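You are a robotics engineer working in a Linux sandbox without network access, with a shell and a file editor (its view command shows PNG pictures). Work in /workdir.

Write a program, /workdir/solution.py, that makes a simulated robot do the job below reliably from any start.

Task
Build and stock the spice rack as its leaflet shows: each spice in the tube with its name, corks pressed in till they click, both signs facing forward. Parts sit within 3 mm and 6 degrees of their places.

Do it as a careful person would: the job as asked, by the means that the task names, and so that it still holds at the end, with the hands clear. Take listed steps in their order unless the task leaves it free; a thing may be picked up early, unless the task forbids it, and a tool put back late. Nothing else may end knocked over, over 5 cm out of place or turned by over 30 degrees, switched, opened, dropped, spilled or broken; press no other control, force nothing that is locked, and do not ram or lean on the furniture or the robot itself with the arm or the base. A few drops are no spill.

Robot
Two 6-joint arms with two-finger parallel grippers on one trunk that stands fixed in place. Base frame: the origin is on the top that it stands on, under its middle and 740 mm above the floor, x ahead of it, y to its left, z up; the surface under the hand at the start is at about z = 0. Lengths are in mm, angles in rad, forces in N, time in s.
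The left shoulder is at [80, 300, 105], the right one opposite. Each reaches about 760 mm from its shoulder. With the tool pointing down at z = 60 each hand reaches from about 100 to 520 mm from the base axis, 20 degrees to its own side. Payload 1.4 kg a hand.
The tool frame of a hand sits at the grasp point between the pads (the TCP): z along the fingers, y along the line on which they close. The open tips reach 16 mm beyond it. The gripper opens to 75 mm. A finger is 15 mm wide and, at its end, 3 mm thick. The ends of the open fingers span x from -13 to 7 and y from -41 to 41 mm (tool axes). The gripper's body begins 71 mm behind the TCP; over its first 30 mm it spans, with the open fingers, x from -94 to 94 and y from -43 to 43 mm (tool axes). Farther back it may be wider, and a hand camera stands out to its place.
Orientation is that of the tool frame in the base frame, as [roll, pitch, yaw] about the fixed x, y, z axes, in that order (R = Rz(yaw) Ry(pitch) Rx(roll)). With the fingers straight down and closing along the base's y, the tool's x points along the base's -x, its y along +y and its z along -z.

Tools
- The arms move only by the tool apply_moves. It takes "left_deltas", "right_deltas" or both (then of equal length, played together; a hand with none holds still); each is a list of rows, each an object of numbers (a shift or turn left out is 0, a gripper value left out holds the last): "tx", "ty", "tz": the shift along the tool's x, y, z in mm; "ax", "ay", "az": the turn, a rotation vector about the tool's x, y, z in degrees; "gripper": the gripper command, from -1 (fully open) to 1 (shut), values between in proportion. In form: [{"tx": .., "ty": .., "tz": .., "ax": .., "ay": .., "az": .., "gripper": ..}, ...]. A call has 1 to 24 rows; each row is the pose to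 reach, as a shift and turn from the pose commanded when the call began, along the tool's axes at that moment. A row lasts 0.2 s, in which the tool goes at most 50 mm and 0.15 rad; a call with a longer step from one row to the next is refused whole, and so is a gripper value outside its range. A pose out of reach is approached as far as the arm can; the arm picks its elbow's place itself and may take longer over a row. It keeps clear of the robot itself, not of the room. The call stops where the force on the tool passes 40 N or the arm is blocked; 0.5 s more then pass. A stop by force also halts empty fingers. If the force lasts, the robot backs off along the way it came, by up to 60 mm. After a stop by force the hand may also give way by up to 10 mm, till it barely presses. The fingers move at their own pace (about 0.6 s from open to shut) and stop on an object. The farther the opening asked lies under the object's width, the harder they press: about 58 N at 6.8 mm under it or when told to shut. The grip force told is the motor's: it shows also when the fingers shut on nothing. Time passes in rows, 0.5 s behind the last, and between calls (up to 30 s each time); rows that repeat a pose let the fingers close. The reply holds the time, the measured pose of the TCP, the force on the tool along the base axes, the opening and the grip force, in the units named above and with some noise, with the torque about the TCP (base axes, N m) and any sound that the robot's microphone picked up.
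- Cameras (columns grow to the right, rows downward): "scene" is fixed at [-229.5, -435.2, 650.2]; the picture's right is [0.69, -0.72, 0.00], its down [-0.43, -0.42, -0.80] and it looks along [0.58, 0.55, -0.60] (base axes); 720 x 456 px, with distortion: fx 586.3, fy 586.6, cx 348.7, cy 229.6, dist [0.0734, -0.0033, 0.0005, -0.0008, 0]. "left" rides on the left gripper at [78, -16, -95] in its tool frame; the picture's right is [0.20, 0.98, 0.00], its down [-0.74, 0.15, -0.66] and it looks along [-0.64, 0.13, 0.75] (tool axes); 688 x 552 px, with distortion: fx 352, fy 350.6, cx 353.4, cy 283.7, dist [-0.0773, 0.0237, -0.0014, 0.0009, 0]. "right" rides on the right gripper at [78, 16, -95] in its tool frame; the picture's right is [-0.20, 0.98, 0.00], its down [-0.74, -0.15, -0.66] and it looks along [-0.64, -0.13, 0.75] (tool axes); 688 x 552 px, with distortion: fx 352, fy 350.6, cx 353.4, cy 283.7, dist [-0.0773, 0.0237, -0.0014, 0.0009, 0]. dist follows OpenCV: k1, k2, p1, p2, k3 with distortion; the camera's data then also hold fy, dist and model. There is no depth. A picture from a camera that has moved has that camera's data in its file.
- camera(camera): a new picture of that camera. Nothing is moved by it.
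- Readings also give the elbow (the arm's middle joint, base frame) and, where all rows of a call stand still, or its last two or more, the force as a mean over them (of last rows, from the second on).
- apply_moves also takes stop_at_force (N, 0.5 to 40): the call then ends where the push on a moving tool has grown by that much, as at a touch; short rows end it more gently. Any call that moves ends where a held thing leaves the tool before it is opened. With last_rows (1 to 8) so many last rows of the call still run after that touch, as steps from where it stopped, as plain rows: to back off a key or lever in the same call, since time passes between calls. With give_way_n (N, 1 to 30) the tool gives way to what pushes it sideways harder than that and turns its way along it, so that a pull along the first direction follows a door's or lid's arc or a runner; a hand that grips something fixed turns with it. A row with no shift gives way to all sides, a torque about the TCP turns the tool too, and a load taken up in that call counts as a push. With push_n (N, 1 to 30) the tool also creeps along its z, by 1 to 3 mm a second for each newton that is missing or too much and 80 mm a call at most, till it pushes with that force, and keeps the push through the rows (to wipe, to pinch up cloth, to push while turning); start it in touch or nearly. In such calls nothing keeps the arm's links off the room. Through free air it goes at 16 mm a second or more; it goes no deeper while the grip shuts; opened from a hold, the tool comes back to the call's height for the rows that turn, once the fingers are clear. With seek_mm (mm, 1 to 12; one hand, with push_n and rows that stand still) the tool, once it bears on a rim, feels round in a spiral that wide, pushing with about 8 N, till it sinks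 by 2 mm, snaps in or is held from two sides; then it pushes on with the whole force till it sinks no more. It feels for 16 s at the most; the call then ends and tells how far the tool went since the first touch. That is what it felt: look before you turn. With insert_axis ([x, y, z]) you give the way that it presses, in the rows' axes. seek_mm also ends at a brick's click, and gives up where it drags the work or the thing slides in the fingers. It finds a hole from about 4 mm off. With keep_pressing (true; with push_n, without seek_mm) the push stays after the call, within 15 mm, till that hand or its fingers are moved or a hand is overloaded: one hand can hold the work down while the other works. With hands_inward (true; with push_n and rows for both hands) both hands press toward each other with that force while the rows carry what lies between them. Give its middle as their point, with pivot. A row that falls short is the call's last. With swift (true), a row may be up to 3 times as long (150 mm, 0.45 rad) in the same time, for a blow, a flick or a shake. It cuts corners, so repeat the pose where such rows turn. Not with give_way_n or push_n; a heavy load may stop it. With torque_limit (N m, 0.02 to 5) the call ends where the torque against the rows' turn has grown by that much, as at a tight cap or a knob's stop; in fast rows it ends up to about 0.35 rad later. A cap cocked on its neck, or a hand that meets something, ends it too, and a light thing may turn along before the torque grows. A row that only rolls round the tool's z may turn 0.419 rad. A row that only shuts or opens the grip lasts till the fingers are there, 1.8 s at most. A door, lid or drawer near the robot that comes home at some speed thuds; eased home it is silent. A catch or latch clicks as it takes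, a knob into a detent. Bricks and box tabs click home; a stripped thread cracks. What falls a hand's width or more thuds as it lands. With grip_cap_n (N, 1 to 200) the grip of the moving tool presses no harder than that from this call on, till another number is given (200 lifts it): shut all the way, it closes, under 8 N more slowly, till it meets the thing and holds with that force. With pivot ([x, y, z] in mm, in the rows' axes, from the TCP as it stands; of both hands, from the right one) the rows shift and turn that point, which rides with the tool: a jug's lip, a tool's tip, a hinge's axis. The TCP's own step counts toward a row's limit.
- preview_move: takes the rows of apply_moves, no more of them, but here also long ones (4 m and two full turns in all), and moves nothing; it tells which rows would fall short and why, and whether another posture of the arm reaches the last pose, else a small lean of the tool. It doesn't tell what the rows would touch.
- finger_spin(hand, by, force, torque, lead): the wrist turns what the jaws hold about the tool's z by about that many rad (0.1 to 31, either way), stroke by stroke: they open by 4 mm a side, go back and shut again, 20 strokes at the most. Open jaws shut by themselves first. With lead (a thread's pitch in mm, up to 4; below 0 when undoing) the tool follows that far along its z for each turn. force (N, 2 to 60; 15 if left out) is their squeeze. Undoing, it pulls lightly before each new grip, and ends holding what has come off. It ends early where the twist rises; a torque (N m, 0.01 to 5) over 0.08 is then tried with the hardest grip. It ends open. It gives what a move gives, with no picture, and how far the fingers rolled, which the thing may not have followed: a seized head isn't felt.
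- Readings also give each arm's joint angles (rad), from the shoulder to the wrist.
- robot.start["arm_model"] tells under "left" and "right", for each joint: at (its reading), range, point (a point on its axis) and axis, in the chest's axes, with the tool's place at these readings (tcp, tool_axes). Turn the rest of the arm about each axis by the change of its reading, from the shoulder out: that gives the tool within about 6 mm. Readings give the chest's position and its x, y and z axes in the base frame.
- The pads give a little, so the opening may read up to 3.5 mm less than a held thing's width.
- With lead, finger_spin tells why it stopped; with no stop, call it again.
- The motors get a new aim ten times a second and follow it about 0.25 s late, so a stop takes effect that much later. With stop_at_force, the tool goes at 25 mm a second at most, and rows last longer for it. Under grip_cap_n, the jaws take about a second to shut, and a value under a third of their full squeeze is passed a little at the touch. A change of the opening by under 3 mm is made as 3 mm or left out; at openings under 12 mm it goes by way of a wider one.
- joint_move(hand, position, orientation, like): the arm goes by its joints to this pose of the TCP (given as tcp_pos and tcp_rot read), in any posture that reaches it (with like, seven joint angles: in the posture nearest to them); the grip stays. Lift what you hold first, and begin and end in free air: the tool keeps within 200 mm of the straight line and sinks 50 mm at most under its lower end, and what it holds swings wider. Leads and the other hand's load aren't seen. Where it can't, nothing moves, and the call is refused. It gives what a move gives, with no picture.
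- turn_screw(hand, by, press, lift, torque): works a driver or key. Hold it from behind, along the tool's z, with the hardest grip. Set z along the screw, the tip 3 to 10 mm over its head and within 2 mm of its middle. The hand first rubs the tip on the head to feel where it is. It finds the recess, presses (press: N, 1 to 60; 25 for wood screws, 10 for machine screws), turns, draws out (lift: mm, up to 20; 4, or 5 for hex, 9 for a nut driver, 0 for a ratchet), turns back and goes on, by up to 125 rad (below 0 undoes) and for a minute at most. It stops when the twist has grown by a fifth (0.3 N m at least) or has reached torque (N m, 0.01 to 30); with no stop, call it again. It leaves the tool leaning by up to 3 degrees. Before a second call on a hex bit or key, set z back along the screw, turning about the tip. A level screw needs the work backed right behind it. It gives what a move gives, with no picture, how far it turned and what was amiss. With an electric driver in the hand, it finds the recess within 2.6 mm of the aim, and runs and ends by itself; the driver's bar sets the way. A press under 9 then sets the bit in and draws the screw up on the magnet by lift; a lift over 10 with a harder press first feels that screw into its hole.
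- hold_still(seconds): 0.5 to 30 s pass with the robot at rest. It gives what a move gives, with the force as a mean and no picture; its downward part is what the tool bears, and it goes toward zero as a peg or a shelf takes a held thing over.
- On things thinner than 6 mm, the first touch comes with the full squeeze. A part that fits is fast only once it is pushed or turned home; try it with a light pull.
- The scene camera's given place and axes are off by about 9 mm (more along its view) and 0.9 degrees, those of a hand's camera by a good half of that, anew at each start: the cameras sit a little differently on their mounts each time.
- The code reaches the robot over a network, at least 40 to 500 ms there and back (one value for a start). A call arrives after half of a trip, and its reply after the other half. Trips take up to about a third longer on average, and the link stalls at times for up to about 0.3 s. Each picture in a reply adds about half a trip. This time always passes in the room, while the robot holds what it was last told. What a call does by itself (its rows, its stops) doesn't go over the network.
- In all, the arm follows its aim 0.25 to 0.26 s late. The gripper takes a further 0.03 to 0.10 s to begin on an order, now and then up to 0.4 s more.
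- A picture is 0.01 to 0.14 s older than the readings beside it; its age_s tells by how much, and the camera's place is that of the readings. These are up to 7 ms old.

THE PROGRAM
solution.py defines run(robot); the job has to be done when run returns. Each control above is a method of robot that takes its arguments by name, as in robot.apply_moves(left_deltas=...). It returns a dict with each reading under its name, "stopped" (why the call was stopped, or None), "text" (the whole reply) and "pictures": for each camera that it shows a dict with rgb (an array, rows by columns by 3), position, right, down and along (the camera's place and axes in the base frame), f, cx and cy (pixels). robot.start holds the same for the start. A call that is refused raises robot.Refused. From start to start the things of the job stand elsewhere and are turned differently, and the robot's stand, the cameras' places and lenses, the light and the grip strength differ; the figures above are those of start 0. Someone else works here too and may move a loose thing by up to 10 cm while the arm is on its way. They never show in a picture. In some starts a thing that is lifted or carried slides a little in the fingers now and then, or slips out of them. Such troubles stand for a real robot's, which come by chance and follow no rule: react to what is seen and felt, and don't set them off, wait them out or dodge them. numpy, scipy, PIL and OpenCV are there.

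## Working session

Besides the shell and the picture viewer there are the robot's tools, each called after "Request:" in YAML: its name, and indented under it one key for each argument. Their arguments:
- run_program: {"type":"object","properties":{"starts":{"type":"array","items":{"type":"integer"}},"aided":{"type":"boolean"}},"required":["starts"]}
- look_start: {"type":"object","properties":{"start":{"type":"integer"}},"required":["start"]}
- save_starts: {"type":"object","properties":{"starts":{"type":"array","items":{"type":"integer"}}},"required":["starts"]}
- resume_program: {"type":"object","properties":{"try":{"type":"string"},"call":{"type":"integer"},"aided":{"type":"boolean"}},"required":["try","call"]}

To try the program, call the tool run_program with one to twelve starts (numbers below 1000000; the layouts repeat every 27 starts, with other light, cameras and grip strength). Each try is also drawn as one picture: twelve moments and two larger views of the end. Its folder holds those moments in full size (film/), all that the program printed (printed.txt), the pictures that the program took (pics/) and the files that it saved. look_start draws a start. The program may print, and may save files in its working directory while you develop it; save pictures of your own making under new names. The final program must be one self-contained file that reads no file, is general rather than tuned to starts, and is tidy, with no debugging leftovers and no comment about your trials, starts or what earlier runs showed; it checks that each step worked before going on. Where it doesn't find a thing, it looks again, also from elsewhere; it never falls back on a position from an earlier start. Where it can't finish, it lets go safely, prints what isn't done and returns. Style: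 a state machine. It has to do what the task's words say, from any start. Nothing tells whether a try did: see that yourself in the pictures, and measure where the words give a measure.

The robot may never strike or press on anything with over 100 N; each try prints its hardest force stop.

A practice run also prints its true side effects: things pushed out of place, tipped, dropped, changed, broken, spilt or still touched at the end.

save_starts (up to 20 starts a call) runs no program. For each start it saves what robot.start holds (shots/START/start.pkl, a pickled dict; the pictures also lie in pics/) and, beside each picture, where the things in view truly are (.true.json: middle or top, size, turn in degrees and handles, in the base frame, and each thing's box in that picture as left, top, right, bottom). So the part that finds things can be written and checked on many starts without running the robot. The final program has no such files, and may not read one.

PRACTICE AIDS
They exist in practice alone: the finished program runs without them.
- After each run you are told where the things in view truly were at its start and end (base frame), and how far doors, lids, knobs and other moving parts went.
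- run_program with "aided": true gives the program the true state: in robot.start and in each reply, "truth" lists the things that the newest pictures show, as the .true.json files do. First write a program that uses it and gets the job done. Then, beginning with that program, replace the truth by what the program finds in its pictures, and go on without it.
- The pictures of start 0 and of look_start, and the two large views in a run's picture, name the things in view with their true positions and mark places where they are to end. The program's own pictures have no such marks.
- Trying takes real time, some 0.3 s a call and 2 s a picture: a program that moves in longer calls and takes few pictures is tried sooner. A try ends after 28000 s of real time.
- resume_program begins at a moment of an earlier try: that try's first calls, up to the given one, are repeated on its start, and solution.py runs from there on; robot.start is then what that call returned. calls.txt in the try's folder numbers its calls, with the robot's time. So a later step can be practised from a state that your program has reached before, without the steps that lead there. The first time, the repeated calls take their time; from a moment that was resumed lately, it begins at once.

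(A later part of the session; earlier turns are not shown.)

```bash
cd /workdir; cat lib/50_calibrate.py lib/60_parts.py
```

```text
# ---------------------------------------------------------------------------------------------
# Self-calibration
# ---------------------------------------------------------------------------------------------

MOUNT_SPREAD = np.array([4, 4, 6, 0.5 * DEG, 0.5 * DEG, 0.5 * DEG])
ARM_SPREAD = np.r_[np.array([1, 1, 1, 3, 3, 3]) * DEG, 2.5, 2.5, 2.5, 0.4, 0.3, 0.6, np.full(3, 0.3 * DEG)]
PICTURE_SPREAD = np.array([0.35, 0.35, 0.35, 0.1 * DEG, 0.1 * DEG, 0.1 * DEG])


def fit_mount(calibration, pictures):
    """Finds where a camera sits on its hand, from the outline of the fingers. Returns the fit's support."""
    def to_camera(x):
        return inv(calibration.told_mount @ twist(x * MOUNT_SPREAD))

    views = [(p, finger_outline(p.hand, p.gap), to_camera) for p in pictures]
    fit = fit_edges(views, search_edges(views, 6, (14, 14, 8, 8, 4, 4)), (8, 6, 4, 3, 2, 2))
    calibration.mount = inv(to_camera(fit.x))
    return fit.support


def feature_tracks(pictures):
    """Features seen in three or more pictures, as rows of picture number, track number and ray."""
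    sift = cv2.SIFT_create(1400, contrastThreshold=0.02, enable_precise_upscale=True)
    features = []
    for p in pictures:
        mask = cv2.erode(p.clear_mask().astype(np.uint8), np.ones((9, 9), np.uint8))
        keys, looks = sift.detectAndCompute(cv2.cvtColor(p.rgb, cv2.COLOR_RGB2GRAY), mask)
        if len(keys) < 20:
            features.append(None)
        else:
            features.append((p.rays([k.pt for k in keys]), np.sqrt(looks / looks.sum(1, keepdims=True))))
    track_of = {}
    for (i, a), (j, b) in itertools.combinations([f for f in enumerate(features) if f[1] is not None], 2):
        likeness = a[1] @ b[1].T
        first = likeness.argmax(1)
        top = np.sqrt(np.maximum(2 + 2 * np.partition(-likeness, 1, axis=1)[:, :2], 0))
        m = np.flatnonzero((top[:, 0] < 0.75 * top[:, 1]) & (likeness.argmax(0)[first] == np.arange(len(first))))
        m = m[rays_meet(pictures[i].T, a[0][m], pictures[j].T, b[0][first[m]])]
        if len(m) < 12:
            continue
        _, good = cv2.findEssentialMat(a[0][m], b[0][first[m]], np.eye(3), cv2.RANSAC, 0.999, 0.003, 300)
        if good is None or good.sum() < 10:
            continue
        for k in m[good[:, 0] > 0]:
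            one, other = track_of.setdefault((i, k), {i: k}), track_of.setdefault((j, first[k]), {j: first[k]})
            if not one.keys() & other.keys():
                one.update(other)
                track_of.update({key: one for key in other.items()})
    tracks = [t for t in {id(t): t for t in track_of.values()}.values() if len(t) >= 3]
    return np.array([(i, n, *features[i][0][k]) for n, t in enumerate(tracks) for i, k in t.items()]).reshape(-1, 4)


def world_rays(R, rays):
    return unit((R @ np.c_[rays, np.ones(len(rays))][:, :, None])[:, :, 0])


def rays_meet(A, a, B, b):
    """Which pairs of rays could meet, given how roughly the uncalibrated cameras are known."""
    u, v, base = world_rays(A[:3, :3], a), world_rays(B[:3, :3], b), unit(B[:3, 3] - A[:3, 3])
    return (np.abs(np.cross(u, v) @ base) < 0.25) & ((u - v) @ base > -0.2)


class Bundle:
    """Fits the arms' joint offsets, the cameras' poses and the features' places together."""

    def __init__(self, pictures):
        self.pictures = pictures
        self.calibrations = list({p.hand: p.calibration for p in pictures}.values())
        self.mounts = [c.mount for c in self.calibrations]
        self.x = np.zeros(15 * len(self.calibrations) + 6 * len(pictures))
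        rows = feature_tracks(pictures)
        self.seen_in, self.track, self.ray = rows[:, 0].astype(int), rows[:, 1].astype(int), rows[:, 2:]
        self.points = None
        self.miss = np.zeros(0)
        self.on_table = np.zeros(self.track.max() + 1, bool)

    def camera(self, n, x):
        p = self.pictures[n]
        k = self.calibrations.index(p.calibration)
        arm, own = np.split(x[self.columns(n)] * np.r_[ARM_SPREAD, PICTURE_SPREAD], [15])
        p.calibration.set_errors(arm[:6], arm[6:9])
        p.calibration.mount = twist(arm[9:]) @ self.mounts[k]
        return p.calibration.camera(p.q) @ twist(own)

    def columns(self, n):
        k = self.calibrations.index(self.pictures[n].calibration)
        return np.r_[15 * k + np.arange(15), 15 * len(self.calibrations) + 6 * n + np.arange(6)]

    def linearise(self):
        """Brings the pictures' poses up to date, and returns their slopes with respect to x."""
        G = np.zeros((len(self.pictures), 6, len(self.x)))
        for n, p in enumerate(self.pictures):
            moved = [self.camera(n, self.x + 1e-3 * (np.arange(len(self.x)) == k)) for k in self.columns(n)]
            p.T = self.camera(n, self.x)
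            G[n][:, self.columns(n)] = np.array([untwist(inv(p.T) @ T) for T in moved]).T / 1e-3
        return G.reshape(-1, len(self.x))

    def triangulate(self, Ts, weight):
        d = world_rays(Ts[:, :3, :3], self.ray)
        M = (np.eye(3) - d[:, :, None] * d[:, None, :]) * weight[:, None, None]
        A, b = np.zeros((self.track.max() + 1, 3, 3)), np.zeros((self.track.max() + 1, 3, 1))
        np.add.at(A, self.track, M)
        np.add.at(b, self.track, M @ Ts[:, :3, 3:])
        return np.linalg.solve(A + 1e-9 * np.eye(3), b)[:, :, 0]

    def feature_terms(self, tolerance, afresh):
        """The features' normal equations in the cameras' poses, and how to move the features after a step."""
        Ts = np.array([p.T for p in self.pictures])[self.seen_in]
        if afresh:
            self.points = self.triangulate(Ts, np.ones(len(Ts)))
        c = ((self.points[self.track] - Ts[:, :3, 3])[:, None] @ Ts[:, :3, :3])[:, 0]
        depth, focal = np.maximum(c[:, 2:], 20), self.pictures[0].focal[0]
        r = (c[:, :2] / depth - self.ray) * focal
        self.miss = norm(r) + 1e3 * (c[:, 2] < 60)
        w = (1 / (tolerance ** 2 + self.miss ** 2) * (c[:, 2] > 60))[:, None, None]
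        P = np.concatenate([np.tile(np.eye(2), (len(c), 1, 1)), -(c[:, :2] / depth)[:, :, None]], 2) * (focal / depth)[:, None]
        Jp, Jc = P @ Ts[:, :3, :3].transpose(0, 2, 1), np.concatenate([-P, P @ cross_matrix(c)], 2)
        wp, wc = (Jp * w).transpose(0, 2, 1), (Jc * w).transpose(0, 2, 1)
        n, m = len(self.pictures), len(self.points)
        V, U, W = np.zeros((m, 3, 3)), np.zeros((n, 6, 6)), np.zeros((m, n, 6, 3))
        gp, gc = np.zeros((m, 3, 1)), np.zeros((n, 6, 1))
        np.add.at(V, self.track, wp @ Jp)
        np.add.at(gp, self.track, wp @ r[:, :, None])
        np.add.at(U, self.seen_in, wc @ Jc)
        np.add.at(gc, self.seen_in, wc @ r[:, :, None])
        V[:, 2, 2] += self.on_table * 4.0
        gp[:, 2, 0] += self.on_table * 4.0 * self.points[:, 2]
        W[self.track, self.seen_in] = wc @ Jp
        W, self.point_cov = W.reshape(m, 6 * n, 3), np.linalg.inv(V + 1e-6 * np.eye(3))
        WV = W @ self.point_cov
        H = -np.tensordot(WV, W, ((0, 2), (0, 2)))
        H.reshape(n, 6, n, 6)[np.arange(n), :, np.arange(n)] += U
        return H, gc.ravel() - (WV @ gp).sum(0)[:, 0], lambda step: -(self.point_cov @ gp)[:, :, 0] - step @ WV

    def level_terms(self, part, reach):
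        """The normal equations from the edges of a part that lies on the table, and how to move it after a step."""
        size = 6 * len(self.pictures)
        H, g = np.diag(np.r_[np.zeros(size), 0.01, 0.01, 100]), np.zeros(size + 3)
        for n, p in enumerate(self.pictures):
            edges = visible_edges(p, part.shape, part.T, ())
            if len(edges) < 60:
                continue
            miss, weight, J = edge_terms(p, edges, lambda x: inv(p.T @ twist(x[:6])) @ slid(part.T, x[6:]), np.zeros(9), reach)
            w = 0.7 * weight / (1 + (miss / (0.35 * reach)) ** 2) ** 2
            at = np.r_[6 * n + np.arange(6), size + np.arange(3)]
            H[np.ix_(at, at)] += (J.T * w) @ J
            g[at] -= J.T @ (w * miss)
        K = np.linalg.solve(H[size:, size:], np.c_[H[size:, :size], g[size:]])
        return H[:size, :size] - H[:size, size:] @ K[:, :-1], g[:size] - H[:size, size:] @ K[:, -1], K

    def solve(self, tolerances, flat_parts=()):
        for tolerance in tolerances:
            G = self.linearise()
            H, g, point_step = self.feature_terms(tolerance, tolerance > 4)
            levels = [self.level_terms(part, min(8, 3 * tolerance)) for part in flat_parts]
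            H, g = H + sum(terms[0] for terms in levels), g + sum(terms[1] for terms in levels)
            step = -np.linalg.solve(G.T @ H @ G + np.eye(len(self.x)), G.T @ g + self.x)
            self.x += step
            self.points += point_step(G @ step)
            for part, (_, _, K) in zip(flat_parts, levels):
                part.T = slid(part.T, -K @ np.r_[G @ step, 1])
        self.linearise()
        for p in self.pictures:
            p.clear = None

    def sure(self):
        """Which features have a well-known place."""
        return (np.bincount(self.track, self.miss < 1.0) >= 3) & (np.trace(self.point_cov, axis1=1, axis2=2) < 25)

    def mark_table(self):
        """Marks the features that lie on the table top, so that it sets the level from then on."""
        low = np.flatnonzero(self.sure() & (np.abs(self.points[:, 2]) < 15) & (norm(self.points[:, :2]) < 900))
        plane = best_plane(self.points[low], Z, 3 * DEG, 1.0)
        if plane is not None:
            self.on_table[low[np.abs(self.points[low] @ plane[:3] - plane[3]) < 1.5]] = True


def best_plane(points, normal, spread, tolerance):
    """The plane with about that normal that most of the points lie on, as its normal and its offset."""
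    if len(points) < 20:
        return None
    a, b, c = points[np.random.default_rng(0).integers(len(points), size=(3, 1500))]
    n = unit(np.cross(b - a, c - a))
    n *= np.sign(n @ normal)[:, None]
    near = (np.abs(points @ n.T - (a * n).sum(1)) < tolerance) & (n @ normal > math.cos(spread))
    on = points[near[:, near.sum(0).argmax()]]
    if len(on) < 20:
        return None
    n = np.linalg.svd(on - on.mean(0), full_matrices=False)[2][2]
    return np.r_[n, on.mean(0) @ n] * np.sign(n @ normal)


# ---------------------------------------------------------------------------------------------
# The parts of the job
# ---------------------------------------------------------------------------------------------

STANDING = (np.eye(4),)


@dataclass(eq=False)
class Grip:
    """A way to hold a part: the tool's pose in the part's frame."""
    shape: Shape
    tool: np.ndarray
    width: float
    opening: float
    cost: float
    exit_angles: tuple = (0, 30, -30, 60, -60, 85, -85)

    def exits(self):
        """The straight moves that take the fingers off the part, in tool axes."""
        found = []
        for way in (rot_y(angle * DEG) @ -Z for angle in self.exit_angles):
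            for distance in range(40, 125, 5):
                tool = self.tool @ pose(None, distance * way)
                if palm_clearance(self.shape, tool) < 8:
                    break
                if self.shape.distance(apply(tool, np.vstack(FINGER_PIECES[:2]))).min() > 10:
                    found.append(distance * way)
                    break
        return found


def make_grip(shape, point, heading, tilt, width, cost, floor=-math.inf, play=9.0, depth=14.0):
    """A grip on a point that lies so deep between the fingers, which reach no lower than floor."""
    R = rot_z(heading * DEG) @ rot_y(math.pi - tilt * DEG)
    T = pose(R, point - R @ [-2, 0, 16 - depth])
    T[2, 3] += max(0.0, floor - apply(T, FINGER_PIECES[0])[:, 2].min())
    return Grip(shape, T, width, min(OPEN, width + 2 * play), cost)


def leaning_grips(shape, point, heading, tilts, best_tilt, width, **options):
    return [make_grip(shape, point, heading, tilt, width, abs(tilt - best_tilt) / 25, **options) for tilt in tilts]


def palm_clearance(shape, tool):
    """How near the palm comes to a part between the fingers."""
    return shape.distance(apply(tool, PALM_SECTION)).min()


def header_grips():
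    """Grips by the faces, from above or from a side, each with the fingers as far in as the palm allows."""
    grips = []
    for heading, tilt, off in itertools.product((0, 180), range(-60, 101, 10), (0, 15, 30)):
        places = ((side * off, 0, z) for z in range(95, 165, 5) for side in (1, -1))
        tried = (make_grip(HEADER, p, heading, tilt, 3, off / 15 + abs(tilt) / 40, play=11) for p in places)
        grips += itertools.islice((grip for grip in tried if palm_clearance(HEADER, grip.tool) > 10), 1)
    return grips


@dataclass(eq=False)
class Kind:
    """How a sort of part is handled.

    turns: in how many turns about its z it looks alike; entry: how far over its seat it meets the rim;
    push: the force that seats it; drop: how far over its seat it is let go; squeeze: the most that it bears;
    rests: the poses in which it can lie on the table.
    """
    shape: Shape
    grips: list
    turns: int
    entry: float = 0.0
    push: float = 0.0
    drop: float = 0.0
    squeeze: float = 200.0
    rests: tuple = STANDING

    def alike(self, T):
        return [T @ pose(rot_z(2 * math.pi * k / self.turns)) for k in range(self.turns)]


def stick_kind(shape):
    floor = shape.height - 20
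    grips = leaning_grips(shape, (floor + 12) * Z, 0, range(0, 71, 7), 20, 12, floor=floor, play=11)
    return Kind(shape, grips, 24, entry=101, drop=104 - floor)


def base_grips():
    """Grips on a wall between two sockets, with a finger in each."""
    grips = (make_grip(BASE, (x, side * (tilt / 6 - 2.5), 15), 90 * side, tilt, 33, abs(tilt) / 10, floor=12.5, play=7, depth=2)
             for x, side, tilt in itertools.product((-26, 26), (-1, 1), (-8, 0, 8)))
    return [replace(grip, exit_angles=(0,)) for grip in grips]


BASE_KIND = Kind(BASE, base_grips(), 1)
UPRIGHT_KIND = Kind(UPRIGHT, leaning_grips(UPRIGHT, 48 * Z, 90, range(0, 50, 7), 20, 12, floor=20, play=10), 2, entry=11, push=12)
RAIL_KIND = Kind(RAIL, leaning_grips(RAIL, 6 * Z, 0, range(-14, 43, 7), 5, 48, floor=2, play=11, depth=7), 2, entry=12, push=12)
TUBE_KIND = Kind(TUBE, leaning_grips(TUBE, 91 * Z, 0, range(0, 71, 7), 20, 28, floor=77), 24, entry=72, push=5)
CORK_KIND = Kind(CORK, leaning_grips(CORK, 19 * Z, 0, range(0, 50, 7), 14, 30, floor=11.5, depth=7), 24, entry=10.5, push=20)
BARK_KIND, STALK_KIND = stick_kind(BARK), stick_kind(STALK)
PRICE_KIND = Kind(PRICE, leaning_grips(PRICE, (0, -5, 31), 90, range(40, 61, 5), 50, 60, floor=18), 1, entry=12, push=3, squeeze=10)
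HEADER_KIND = Kind(HEADER, header_grips(), 1, entry=12, push=4, rests=())


@dataclass(eq=False)
class Thing:
    name: str
    shape: Shape
    T: np.ndarray = None

    def middle(self):
        return apply(self.T, self.shape.middle)


class Part(Thing):
    """A part of the kit. Its seat is given in the frame of the base, and its host is the part that it goes into."""

    def __init__(self, name, kind, step, tint, seat=ORIGIN, host=None):
        super().__init__(name, kind.shape)
        self.kind, self.step, self.tint, self.host = kind, step, np.array(tint), host
        self.seat = pose(None, seat)
        self.fitted = False


def kit():
    """The parts, with their steps in the leaflet and their tints."""
    base = Part("rack base", BASE_KIND, 1, (-0.54, -0.94))
    uprights = [Part(f"{side} upright", UPRIGHT_KIND, 2, (-0.50, -1.01), (x, 0, 11), base)
                for side, x in (("left", -MORTISE_X), ("right", MORTISE_X))]
    rail = Part("top rail", RAIL_KIND, 3, (-0.39, -0.76), (0, 0, 70), base)
    bands = {"red": (-0.64, -1.01), "blue": (0.03, 0.21), "green": (0.08, -0.47)}
    tubes = [Part(f"{colour} tube", TUBE_KIND, 4, tint, (x, 0, 10), rail) for (colour, tint), x in zip(bands.items(), SOCKET_X)]
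    sticks = (("cinnamon", BARK_KIND, (-0.51, -0.97)), ("vanilla", STALK_KIND, (-0.29, -0.69)), ("lemongrass", STALK_KIND, (-0.11, -0.76)))
    spices = [Part(name, kind, 5, tint, tube.seat[:3, 3] + 4 * Z, tube) for (name, kind, tint), tube in zip(sticks, tubes)]
    corks = [Part(f"cork of the {tube.name}", CORK_KIND, 6, (-0.31, -0.76), tube.seat[:3, 3] + 94.5 * Z, tube) for tube in tubes]
    signs = [Part("price sign", PRICE_KIND, 7, (-0.28, -0.90), (0, -SLOT_Y, 10), base),
             Part("header sign", HEADER_KIND, 7.5, (-0.17, -0.42), (0, SLOT_Y, 10), base)]
    return [base, *uprights, rail, *tubes, *spices, *corks, *signs]
```

```bash
cd /workdir; cat lib/65_find.py lib/70_arm.py lib/75_bench.py
```

```text
# ---------------------------------------------------------------------------------------------
# Finding things
# ---------------------------------------------------------------------------------------------


CELL = 2.5


class Overview:
    """What a set of pictures shows of a patch of the table, in level layers."""

    def __init__(self, pictures, low, high):
        self.pictures = pictures
        self.low = np.array(low, float)
        self.xy = np.stack(np.meshgrid(*(np.arange(a, b, CELL) for a, b in zip(low, high))), -1).astype(np.float32)
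        self.soft = [cv2.GaussianBlur(p.rgb.astype(np.float32), (0, 0), 1.1) for p in pictures]
        self.layers = {}

    def views(self, z):
        """Each picture laid on the level at that height, with a weight for each cell."""
        points = self.points(z)
        for picture, soft in zip(self.pictures, self.soft):
            uv = picture.project(points).astype(np.float32)
            weight = picture.shows(uv) * np.clip(2.5 - norm(points - picture.T[:3, 3]) / 300, 0, 1)
            if weight.any():
                yield cv2.remap(soft, uv, None, cv2.INTER_LINEAR), cv2.erode(weight.astype(np.float32), None)

    def edges(self, z):
        """For each orientation, how well the pictures agree on an edge at that height."""
        if z not in self.layers:
            total, count = np.zeros((ORIENTATIONS, *self.xy.shape[:2]), np.float32), 0.5
            for image, weight in self.views(z):
                total += edge_maps(image, 0.05) * weight
                count = count + weight
            self.layers[z] = np.stack([e - cv2.GaussianBlur(e, (0, 0), 3) for e in total / count])
        return self.layers[z]

    def points(self, z):
        return np.dstack([self.xy, np.full(self.xy.shape[:2], z, np.float32)])

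    def likeness(self, z):
        """How alike the pictures' patterns are at that height."""
        total = squares = weights = pairs = 0
        for image, weight in self.views(z):
            pattern = cv2.log(image + 20)
            pattern -= cv2.GaussianBlur(pattern, (0, 0), 2)
            power = cv2.transform(pattern * pattern, np.ones((1, 3)))
            gain = weight / np.sqrt(cv2.GaussianBlur(power, (0, 0), 2) + 0.04 ** 2)
            total, squares = total + pattern * gain[..., None], squares + power * gain ** 2
            weights, pairs = weights + weight, pairs + 2 * weights * weight
        return cv2.GaussianBlur(((total ** 2).sum(2) - squares) / (pairs + 6), (0, 0), 1.5)

    def heights(self):
        """The height of whatever stands on the table, where it is clear; elsewhere zero."""
        levels = np.arange(0, 151, 6, dtype=np.uint8)
        likeness = np.array([self.likeness(z) for z in levels])
        height = levels[likeness.argmax(0)]
        even = cv2.absdiff(height, cv2.medianBlur(height, 5)) <= 6
        patches, _ = ndimage.label(even & (height > 6) & (likeness.max(0) > np.maximum(0.27, likeness[0] + 0.1)))
        return height * ((patches > 0) & (np.bincount(patches.ravel())[patches] >= 30))

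    def matches(self, edges, turns, count, known):
        """The best places for level edge samples that known things leave free, as scores and poses on the table."""
        edges = edges[np.abs(edges[:, 5]) < 0.4]
        edges = edges[::len(edges) // 150 + 1]
        reach = norm(edges[:, :2]).max()
        pad = int(reach / CELL) + 2
        heights = 3 * np.rint(edges[:, 2] / 3)
        layers = {z: np.pad(self.edges(z), ((0, 0), (pad, pad), (pad, pad))) for z in set(heights)}
        h, w = self.xy.shape[:2]
        best, best_angle = np.zeros((h, w), np.float32), np.zeros((h, w))
        for angle in np.arange(0, 2 * math.pi / turns, 1.4 * CELL / reach):
            cells = np.rint(edges[:, :3] @ rot_z(angle).T / CELL).astype(int) + pad
            ks = np.rint((np.arctan2(edges[:, 4], edges[:, 3]) + angle) * ORIENTATIONS / math.pi).astype(int) % ORIENTATIONS
            score = np.zeros((h, w), np.float32)
            for (i, j, _), k, z in zip(cells, ks, heights):
                score += layers[z][k, j:j + h, i:i + w]
            best_angle[score > best] = angle
            best = np.maximum(best, score)
        peaks = np.argwhere(best == ndimage.maximum_filter(best, 9))
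        for thing in known:
            peaks = peaks[thing.shape.distance(apply(inv(thing.T), self.points(5)[tuple(peaks.T)])) > 7]
        peaks = peaks[np.argsort(-best[tuple(peaks.T)])[:count]]
        return [(best[j, i] / len(edges), pose(rot_z(best_angle[j, i]), (*self.xy[j, i], 0))) for j, i in peaks]


def best_views(pictures, shape, T, others, count=6):
    """The pictures of one hand that show most of a thing, and from nearest."""
    points = apply(T, shape.cloud[::len(shape.cloud) // 30 + 1])
    near = [p for p in pictures if p.shows(p.project(points)).any()]
    worth = {p: in_sight(p, points, others).mean() ** 2 / norm(p.T[:3, 3] - points.mean(0)) for p in near}
    good = sorted((p for p in near if worth[p] > 0.2 * max(worth.values())), key=worth.get, reverse=True)
    return max(([p for p in good if p.hand == hand][:count] for hand in SIDE), key=lambda ps: sum(map(worth.get, ps[:3])))


def tint_at(pictures, shape, T, others, points=None):
    """The median colour of a thing's skin, as the logarithms of green and of blue over red."""
    points = shape.skin if points is None else points
    colours = [np.ones((1, 3))]
    for p in pictures:
        near_side = apply(T, points[~shape.blocks(apply(inv(T), p.T[:3, 3]), points, -0.05)])
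        colours.append(sample(p.smooth, p.project(near_side[in_sight(p, near_side, others)])))
    colour = np.log(np.vstack(colours) + 8)
    return np.median(colour[:, 1:] - colour[:, :1], 0)


@dataclass
class Sighting:
    T: np.ndarray
    support: float
    tint: np.ndarray


def examine(pictures, shape, T, others, reach=3.0):
    """Fits a thing that rests within about reach of a pose."""
    views = best_views(pictures, shape, T, others)
    level = pose(None, apply(T, shape.middle))
    turning = 0 if shape.round and abs(T[2, 2]) > 0.99 else reach / shape.radius
    T, fit = locate(views, shape, T, np.array([reach, reach, 0.7, 0, 0, turning]), others, (6, 3) if reach > 2.5 else (), level)
    return Sighting(T, fit.support * min(1.0, fit.count / 60), tint_at(views, shape, T, others))


def from_above(shape, rest):
    """The edge samples of a thing at rest, as seen from high over it."""
    edges = shape.outline(apply(inv(rest), 1e4 * Z + X))
    return np.c_[apply(rest, edges[:, :3]), edges[:, 3:] @ rest[:3, :3].T]


def find_leaflets(points, known):
    """The leaflets that lean back behind the work, as slabs through the features of their print."""
    points = points[(points[:, 2] > 25) & (norm(points[:, :2]) < 1100)]
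    for thing in known:
        points = points[thing.shape.distance(apply(inv(thing.T), points)) > 15]
    slabs = []
    while (plane := best_plane(points, unit([-1, 0, 0.6]), 17 * DEG, 1.5)) is not None:
        off = np.abs(points @ plane[:3] - plane[3])
        on, points = points[off < 2.5], points[off > 4]
        side = unit(np.cross(Z, plane[:3]))
        frame = pose(np.c_[side, -plane[:3], np.cross(plane[:3], side)], X * plane[3] / plane[0])
        on = apply(inv(frame), on)
        on = on[np.argsort(on[:, 0])]
        for run in np.split(on, np.flatnonzero(np.diff(on[:, 0]) > 90) + 1):
            if len(run) >= 15 and np.ptp(run[:, 2]) > 60:
                slab = box(np.ptp(run[:, 0]) + 90, 12, 0, max(run[:, 2].max() + 50, 330), run[[0, -1], 0].mean(), 5)
                slabs.append(Thing("leaflet", Shape([slab]), frame))
    return slabs



class Clutter:
    """Whatever else stands on the table, as a field of distances. It serves in place of a shape."""
    STEP = 2 * CELL

    def __init__(self, low, heights):
        heights = ndimage.maximum_filter(heights, 3)[::2, ::2].T
        self.low = np.r_[low, 0]
        free = (heights[:, :, None] == 0) | (heights[:, :, None] + 3 < np.arange(0, 221, self.STEP))
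        free[0, 0, 0] = False
        self.field = (ndimage.distance_transform_edt(free) * self.STEP).astype(np.float32)
        self.middle = self.low + self.STEP * np.array(free.shape) / 2
        self.radius = norm(self.middle - self.low)

    def distance(self, points):
        cells = np.clip((points - self.low) / self.STEP + 0.5, 0, np.array(self.field.shape) - 1).astype(int)
        return self.field[tuple(np.moveaxis(cells, -1, 0))]

    def hides(self, eye, points):
        return np.any([self.distance(points + share * (eye - points)) == 0 for share in np.linspace(0.08, 0.7, 12)], 0)


# ---------------------------------------------------------------------------------------------
# An arm
# ---------------------------------------------------------------------------------------------

MOST_ROWS = 24
SHAKE = np.array([0.6, 1, -1, 0.7, -0.7, 0.6]) * DEG


class Trouble(Exception):
    """A step didn't work."""


def floats(values):
    return [float(v) for v in values]


class Arm:
    """Moves an arm to true poses. q holds its joint readings and aim the joint angles that it was last told."""

    def __init__(self, robot, hand):
        self.robot, self.hand = robot, hand
        self.heard = ""
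        self.note(robot.start)
        self.aim = self.q
        self.bias = np.zeros(6)
        self.anchored = False
        self.barred = []
        self.calibration = Calibration(hand, np.eye(4))

    def note(self, reply):
        R = Rotation.from_euler("xyz", reply[f"{self.hand}_tcp_rot"]).as_matrix()
        self.q = inverse(self.hand, pose(R, reply[f"{self.hand}_tcp_pos"]))
        self.gap = reply[f"{self.hand}_finger_gap"]
        self.heard += str(reply.get("heard", ""))
        return reply

    def flange(self, q):
        return links(self.hand, q)[-1]

    @property
    def T(self):
        return self.calibration.tool(self.q)

    def angles(self, T):
        q = self.calibration.angles(T)
        if q is None:
            raise Trouble(f"a pose is out of the {self.hand} arm's reach")
        return q

    def anchor(self):
        """Tells the arm to stay where it is, so that its command is known exactly."""
        T, aim = self.flange(self.q), self.q
        side = -SIDE[self.hand]
        like = np.insert(self.q * [side, 1, 1, 1, side, side] + [0, 0, 0, 0, math.pi / 2, 0], 2, 0)
        with contextlib.suppress(self.robot.Refused):
            reply = self.note(self.robot.joint_move(hand=self.hand, position=floats(T[:3, 3]), like=floats(like),
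                                                    orientation=floats(Rotation.from_matrix(T[:3, :3]).as_euler("xyz"))))
            self.aim, self.anchored = aim, not reply["stopped"]

    def rows(self, aims):
        back = inv(self.flange(self.aim))
        steps = (untwist(back @ self.flange(q)) / [1, 1, 1, DEG, DEG, DEG] for q in aims)
        return [dict(zip(("tx", "ty", "tz", "ax", "ay", "az"), floats(step))) for step in steps]

    def can_reach(self, q):
        """Asks whether the arm may go to these joint angles, and bars them if not."""
        rows = self.rows(np.linspace(self.aim, q, 7)[1:])
        text = self.robot.preview_move(**{f"{self.hand}_deltas": rows})["text"]
        if "every row is in reach" not in text:
            self.barred.append(q)
        return "every row is in reach" in text

    def play(self, aims, grip=None, **options):
        """Plays one row for each set of joint angles."""
        for first in range(0, len(aims), MOST_ROWS):
            some = aims[first:first + MOST_ROWS]
            rows = self.rows(some)
            if grip is not None:
                rows[0]["gripper"] = float(grip)
            reply = self.note(self.robot.apply_moves(**{f"{self.hand}_deltas": rows}, **options))
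            self.aim = some[-1]
            if reply["stopped"]:
                self.aim, self.anchored = self.q, False
                raise Trouble(f"the {self.hand} arm was stopped: {reply['stopped']}")

    def follow(self, way, pace=0.8):
        """Goes through joint angles, starting and ending gently."""
        way = np.array([self.aim, *(q + self.bias for q in way)])
        fine = np.vstack([way[:1]] + [np.linspace(a, b, 9)[1:] for a, b in zip(way, way[1:])])
        steps = [untwist(inv(self.flange(a)) @ self.flange(b)) for a, b in zip(fine, fine[1:])]
        along = np.r_[0, np.cumsum([max(norm(s[:3]) / 45, norm(s[3:]) / 0.135, 1e-6) for s in steps])] / pace
        n = math.ceil(along[-1]) + 2
        speed = np.minimum(1, np.minimum(np.arange(n) + 1, n - np.arange(n)) / 3)
        marks = np.cumsum(speed) / speed.sum() * along[-1]
        self.play(np.array([np.interp(marks, along, joint) for joint in fine.T]).T)

    def slide(self, T, pace=0.2):
        """Goes along the straight line to a pose."""
        here = self.calibration.tool(self.aim - self.bias)
        count = 2 + int(norm(T[:3, 3] - here[:3, 3]) / 15)
        self.follow([self.angles(between(here, T, (k + 1) / count)) for k in range(count)], pace)

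    def ease(self, T, rows=8, shake=1.2, force=ORIGIN, point=ORIGIN):
        """Goes straight to a pose in so many rows, with a fading shake that frees the joints from their friction.

        With a force, the aims lie as far beyond the pose as makes a point on the tool press with that force.
        """
        end = self.angles(T) + self.bias + force @ jacobian(self.hand, self.q, point) / STIFFNESS
        if np.abs(end - self.aim).max() > 2.5 * DEG * rows:
            raise Trouble(f"the {self.hand} arm is too far from where it should be")
        aims = np.linspace(self.aim, end, rows + 1)[1:]
        k = np.arange(MOST_ROWS)
        self.play(aims[np.minimum(k, rows - 1)] + (shake * (-1) ** k * (1 - k / k[-1]))[:, None] * SHAKE)

    def settle(self, T, point=ORIGIN, tolerance=0.5):
        """Brings a point on the tool to where T has it, in free air, and learns the arm's bias on the way."""
        for _ in range(3):
            self.ease(T)
            if norm((apply(T, point) - apply(self.T, point)) * [1, 1, 0.5]) < tolerance:
                return
            self.bias = np.clip(self.bias + 0.6 * (self.aim - self.q - self.bias), -1.5 * DEG, 1.5 * DEG)

    def open_to(self, gap):
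        self.play([self.aim], grip=1 - 2 * gap / OPEN)

    def shut(self, squeeze):
        self.play([self.aim], grip=1, grip_cap_n=squeeze)
        self.play([self.aim] * 2)

    def snapshot(self):
        return self.robot.camera(camera=self.hand)["pictures"][self.hand]

    def picture(self):
        return Picture(self.snapshot(), self.calibration, self.gap)

    def find_camera(self):
        """Finds where the camera sits on the hand, from the fingers at several openings. Returns the fit's support."""
        shots = []
        for gap in (OPEN, OPEN / 2, OPEN / 10):
            self.open_to(gap)
            shots.append((self.snapshot(), self.gap, inv(self.flange(self.q))))
        told = twist(np.mean([untwist(back @ told_pose(data)) for data, _, back in shots], 0))
        self.calibration = Calibration(self.hand, told)
        return fit_mount(self.calibration, [Picture(data, self.calibration, gap) for data, gap, _ in shots])


# ---------------------------------------------------------------------------------------------
# The bench and what is on it
# ---------------------------------------------------------------------------------------------

TABLE_LOW, TABLE_HIGH = (-20, -480), (680, 800)
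CARD_PLACES = {"left upright": (-28, -5, 6), "right upright": (28, -5, 6), "price sign": (0, -72, 5), "header sign": (0, 69, 5)}
SPICE_PLACES = [(30, y, 5) for y in (-90, 0, 90)]
TUBE_PLACES = [(-30, y, 5) for y in (-90, 0, 90)]


def assembly(placed):
    """One shape out of several, each given with its place."""
    solids = [Solid(s.centre + at, s.half, s.round) for shape, at in placed for s in shape.solids]
    return Shape(solids, [shape.edges + np.r_[at, 0, 0, 0] for shape, at in placed])


class Bench:
    """What is known about the things on the table. The pose of a thing that hasn't been found is None."""

    def __init__(self):
        self.parts = kit()
        self.base = self.parts[0]
        self.card_stand, self.filling_stand = Thing("card stand", CARD_STAND), Thing("filling stand", FILLING_STAND)
        self.scenery = fixtures()
        self.clutter = []

    def part(self, name):
        return next(part for part in self.parts if part.name == name)

    def step(self, number):
        return [part for part in self.parts if part.step == number]

    def things(self, *but):
        every = (*self.parts, self.card_stand, self.filling_stand, *self.scenery)
        return [thing for thing in every if thing.T is not None and thing not in but]

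    def obstacles(self, *but):
        return self.things(*but) + self.clutter

    def find_flat_things(self, overview):
        """Finds the base, the rail and the two stands."""
        stocked = assembly([(CARD_STAND, ORIGIN)] + [(self.part(name).shape, at) for name, at in CARD_PLACES.items()])
        for thing, shape in ((self.base, BASE), (self.card_stand, stocked), (self.filling_stand, FILLING_STAND),
                             (self.part("top rail"), RAIL)):
            others = self.things(thing)
            places = overview.matches(from_above(shape, np.eye(4)), 2 if shape in (BASE, RAIL) else 1, 3, others)
            seen = [(score, examine(overview.pictures, shape, T, others)) for score, T in places]
            score, best = max(seen, key=lambda pair: pair[0] * pair[1].support)
            thing.T = best.T if best.support > 0.3 else None
            thing.info = [(round(float(a), 2), round(b.support, 2)) for a, b in seen]

    def orient_base(self, pictures):
        """The front of the base is the side with the labels, of which the middle one is blue."""
        label = grid(np.arange(-18, 19, 6), [-46], [6, 8, 14, 16])
        near = min(self.base.T, self.base.T @ pose(rot_z(math.pi)), key=lambda T: apply(T, label)[:, 0].mean())
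        blue = [tint_at(pictures, BASE, near, self.things(self.base), label + x * X)[1] for x in (0, SOCKET_X[0])]
        self.base.T = near if blue[0] - blue[1] > 0.35 else near @ pose(rot_z(math.pi))
        self.base.info = blue

    def find_stocked_parts(self, pictures):
        """Finds the parts that wait in the stands, and tells the spices apart."""
        for name, at in CARD_PLACES.items():
            self.part(name).T = self.card_stand.T @ pose(None, at)
        for part in map(self.part, CARD_PLACES):
            seen = examine(pictures, part.shape, part.T, self.things(part), 1.5)
            part.T = seen.T
            part.info = seen
        places = [self.filling_stand.T @ pose(None, at) for at in SPICE_PLACES]
        self.assign(self.step(5), [examine(pictures, STALK, T, self.things(), 1.5) for T in places])

    def assign(self, parts, sightings):
        """Gives each sighting to the part whose tint it has."""
        choices = itertools.permutations(parts, min(len(parts), len(sightings)))
        best = min(choices, key=lambda chosen: sum(norm(part.tint - seen.tint) ** 2 for part, seen in zip(chosen, sightings)))
        for part, seen in zip(best, sightings):
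            part.T = seen.T
            part.info = seen

    def sightings(self, overview, kind, rests, count):
        """Places that look like a part of a kind, the likeliest first."""
        others, places = self.things(), []
        for rest in rests:
            turns = 1 if abs(rest[2, 2]) < 0.99 else 999 if kind.shape.round else kind.turns
            places += [T @ rest for _, T in overview.matches(from_above(kind.shape, rest), turns, count, others)]
        if kind is TUBE_KIND and self.filling_stand.T is not None:
            places += [self.filling_stand.T @ pose(None, at) for at in TUBE_PLACES]
        seen = sorted((examine(overview.pictures, kind.shape, T, others) for T in places), key=lambda s: -s.support)
        return [s for n, s in enumerate(seen) if all(norm(s.T[:3, 3] - better.T[:3, 3]) > 20 for better in seen[:n])]

    def map_clutter(self, overview):
        heights = overview.heights()
        for thing in self.things():
            level = heights if thing.name == "leaflet" else np.minimum(heights, thing.middle()[2])
            margin = 45 if thing.name == "arm foot" else 20
            heights[thing.shape.distance(apply(inv(thing.T), np.dstack([overview.xy, level]))) < margin] = 0
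        patches, _ = ndimage.label(heights)
        heights[np.bincount(patches.ravel())[patches] < 45] = 0
        self.clutter = [Thing("clutter", Clutter(overview.low, heights), np.eye(4))]
```

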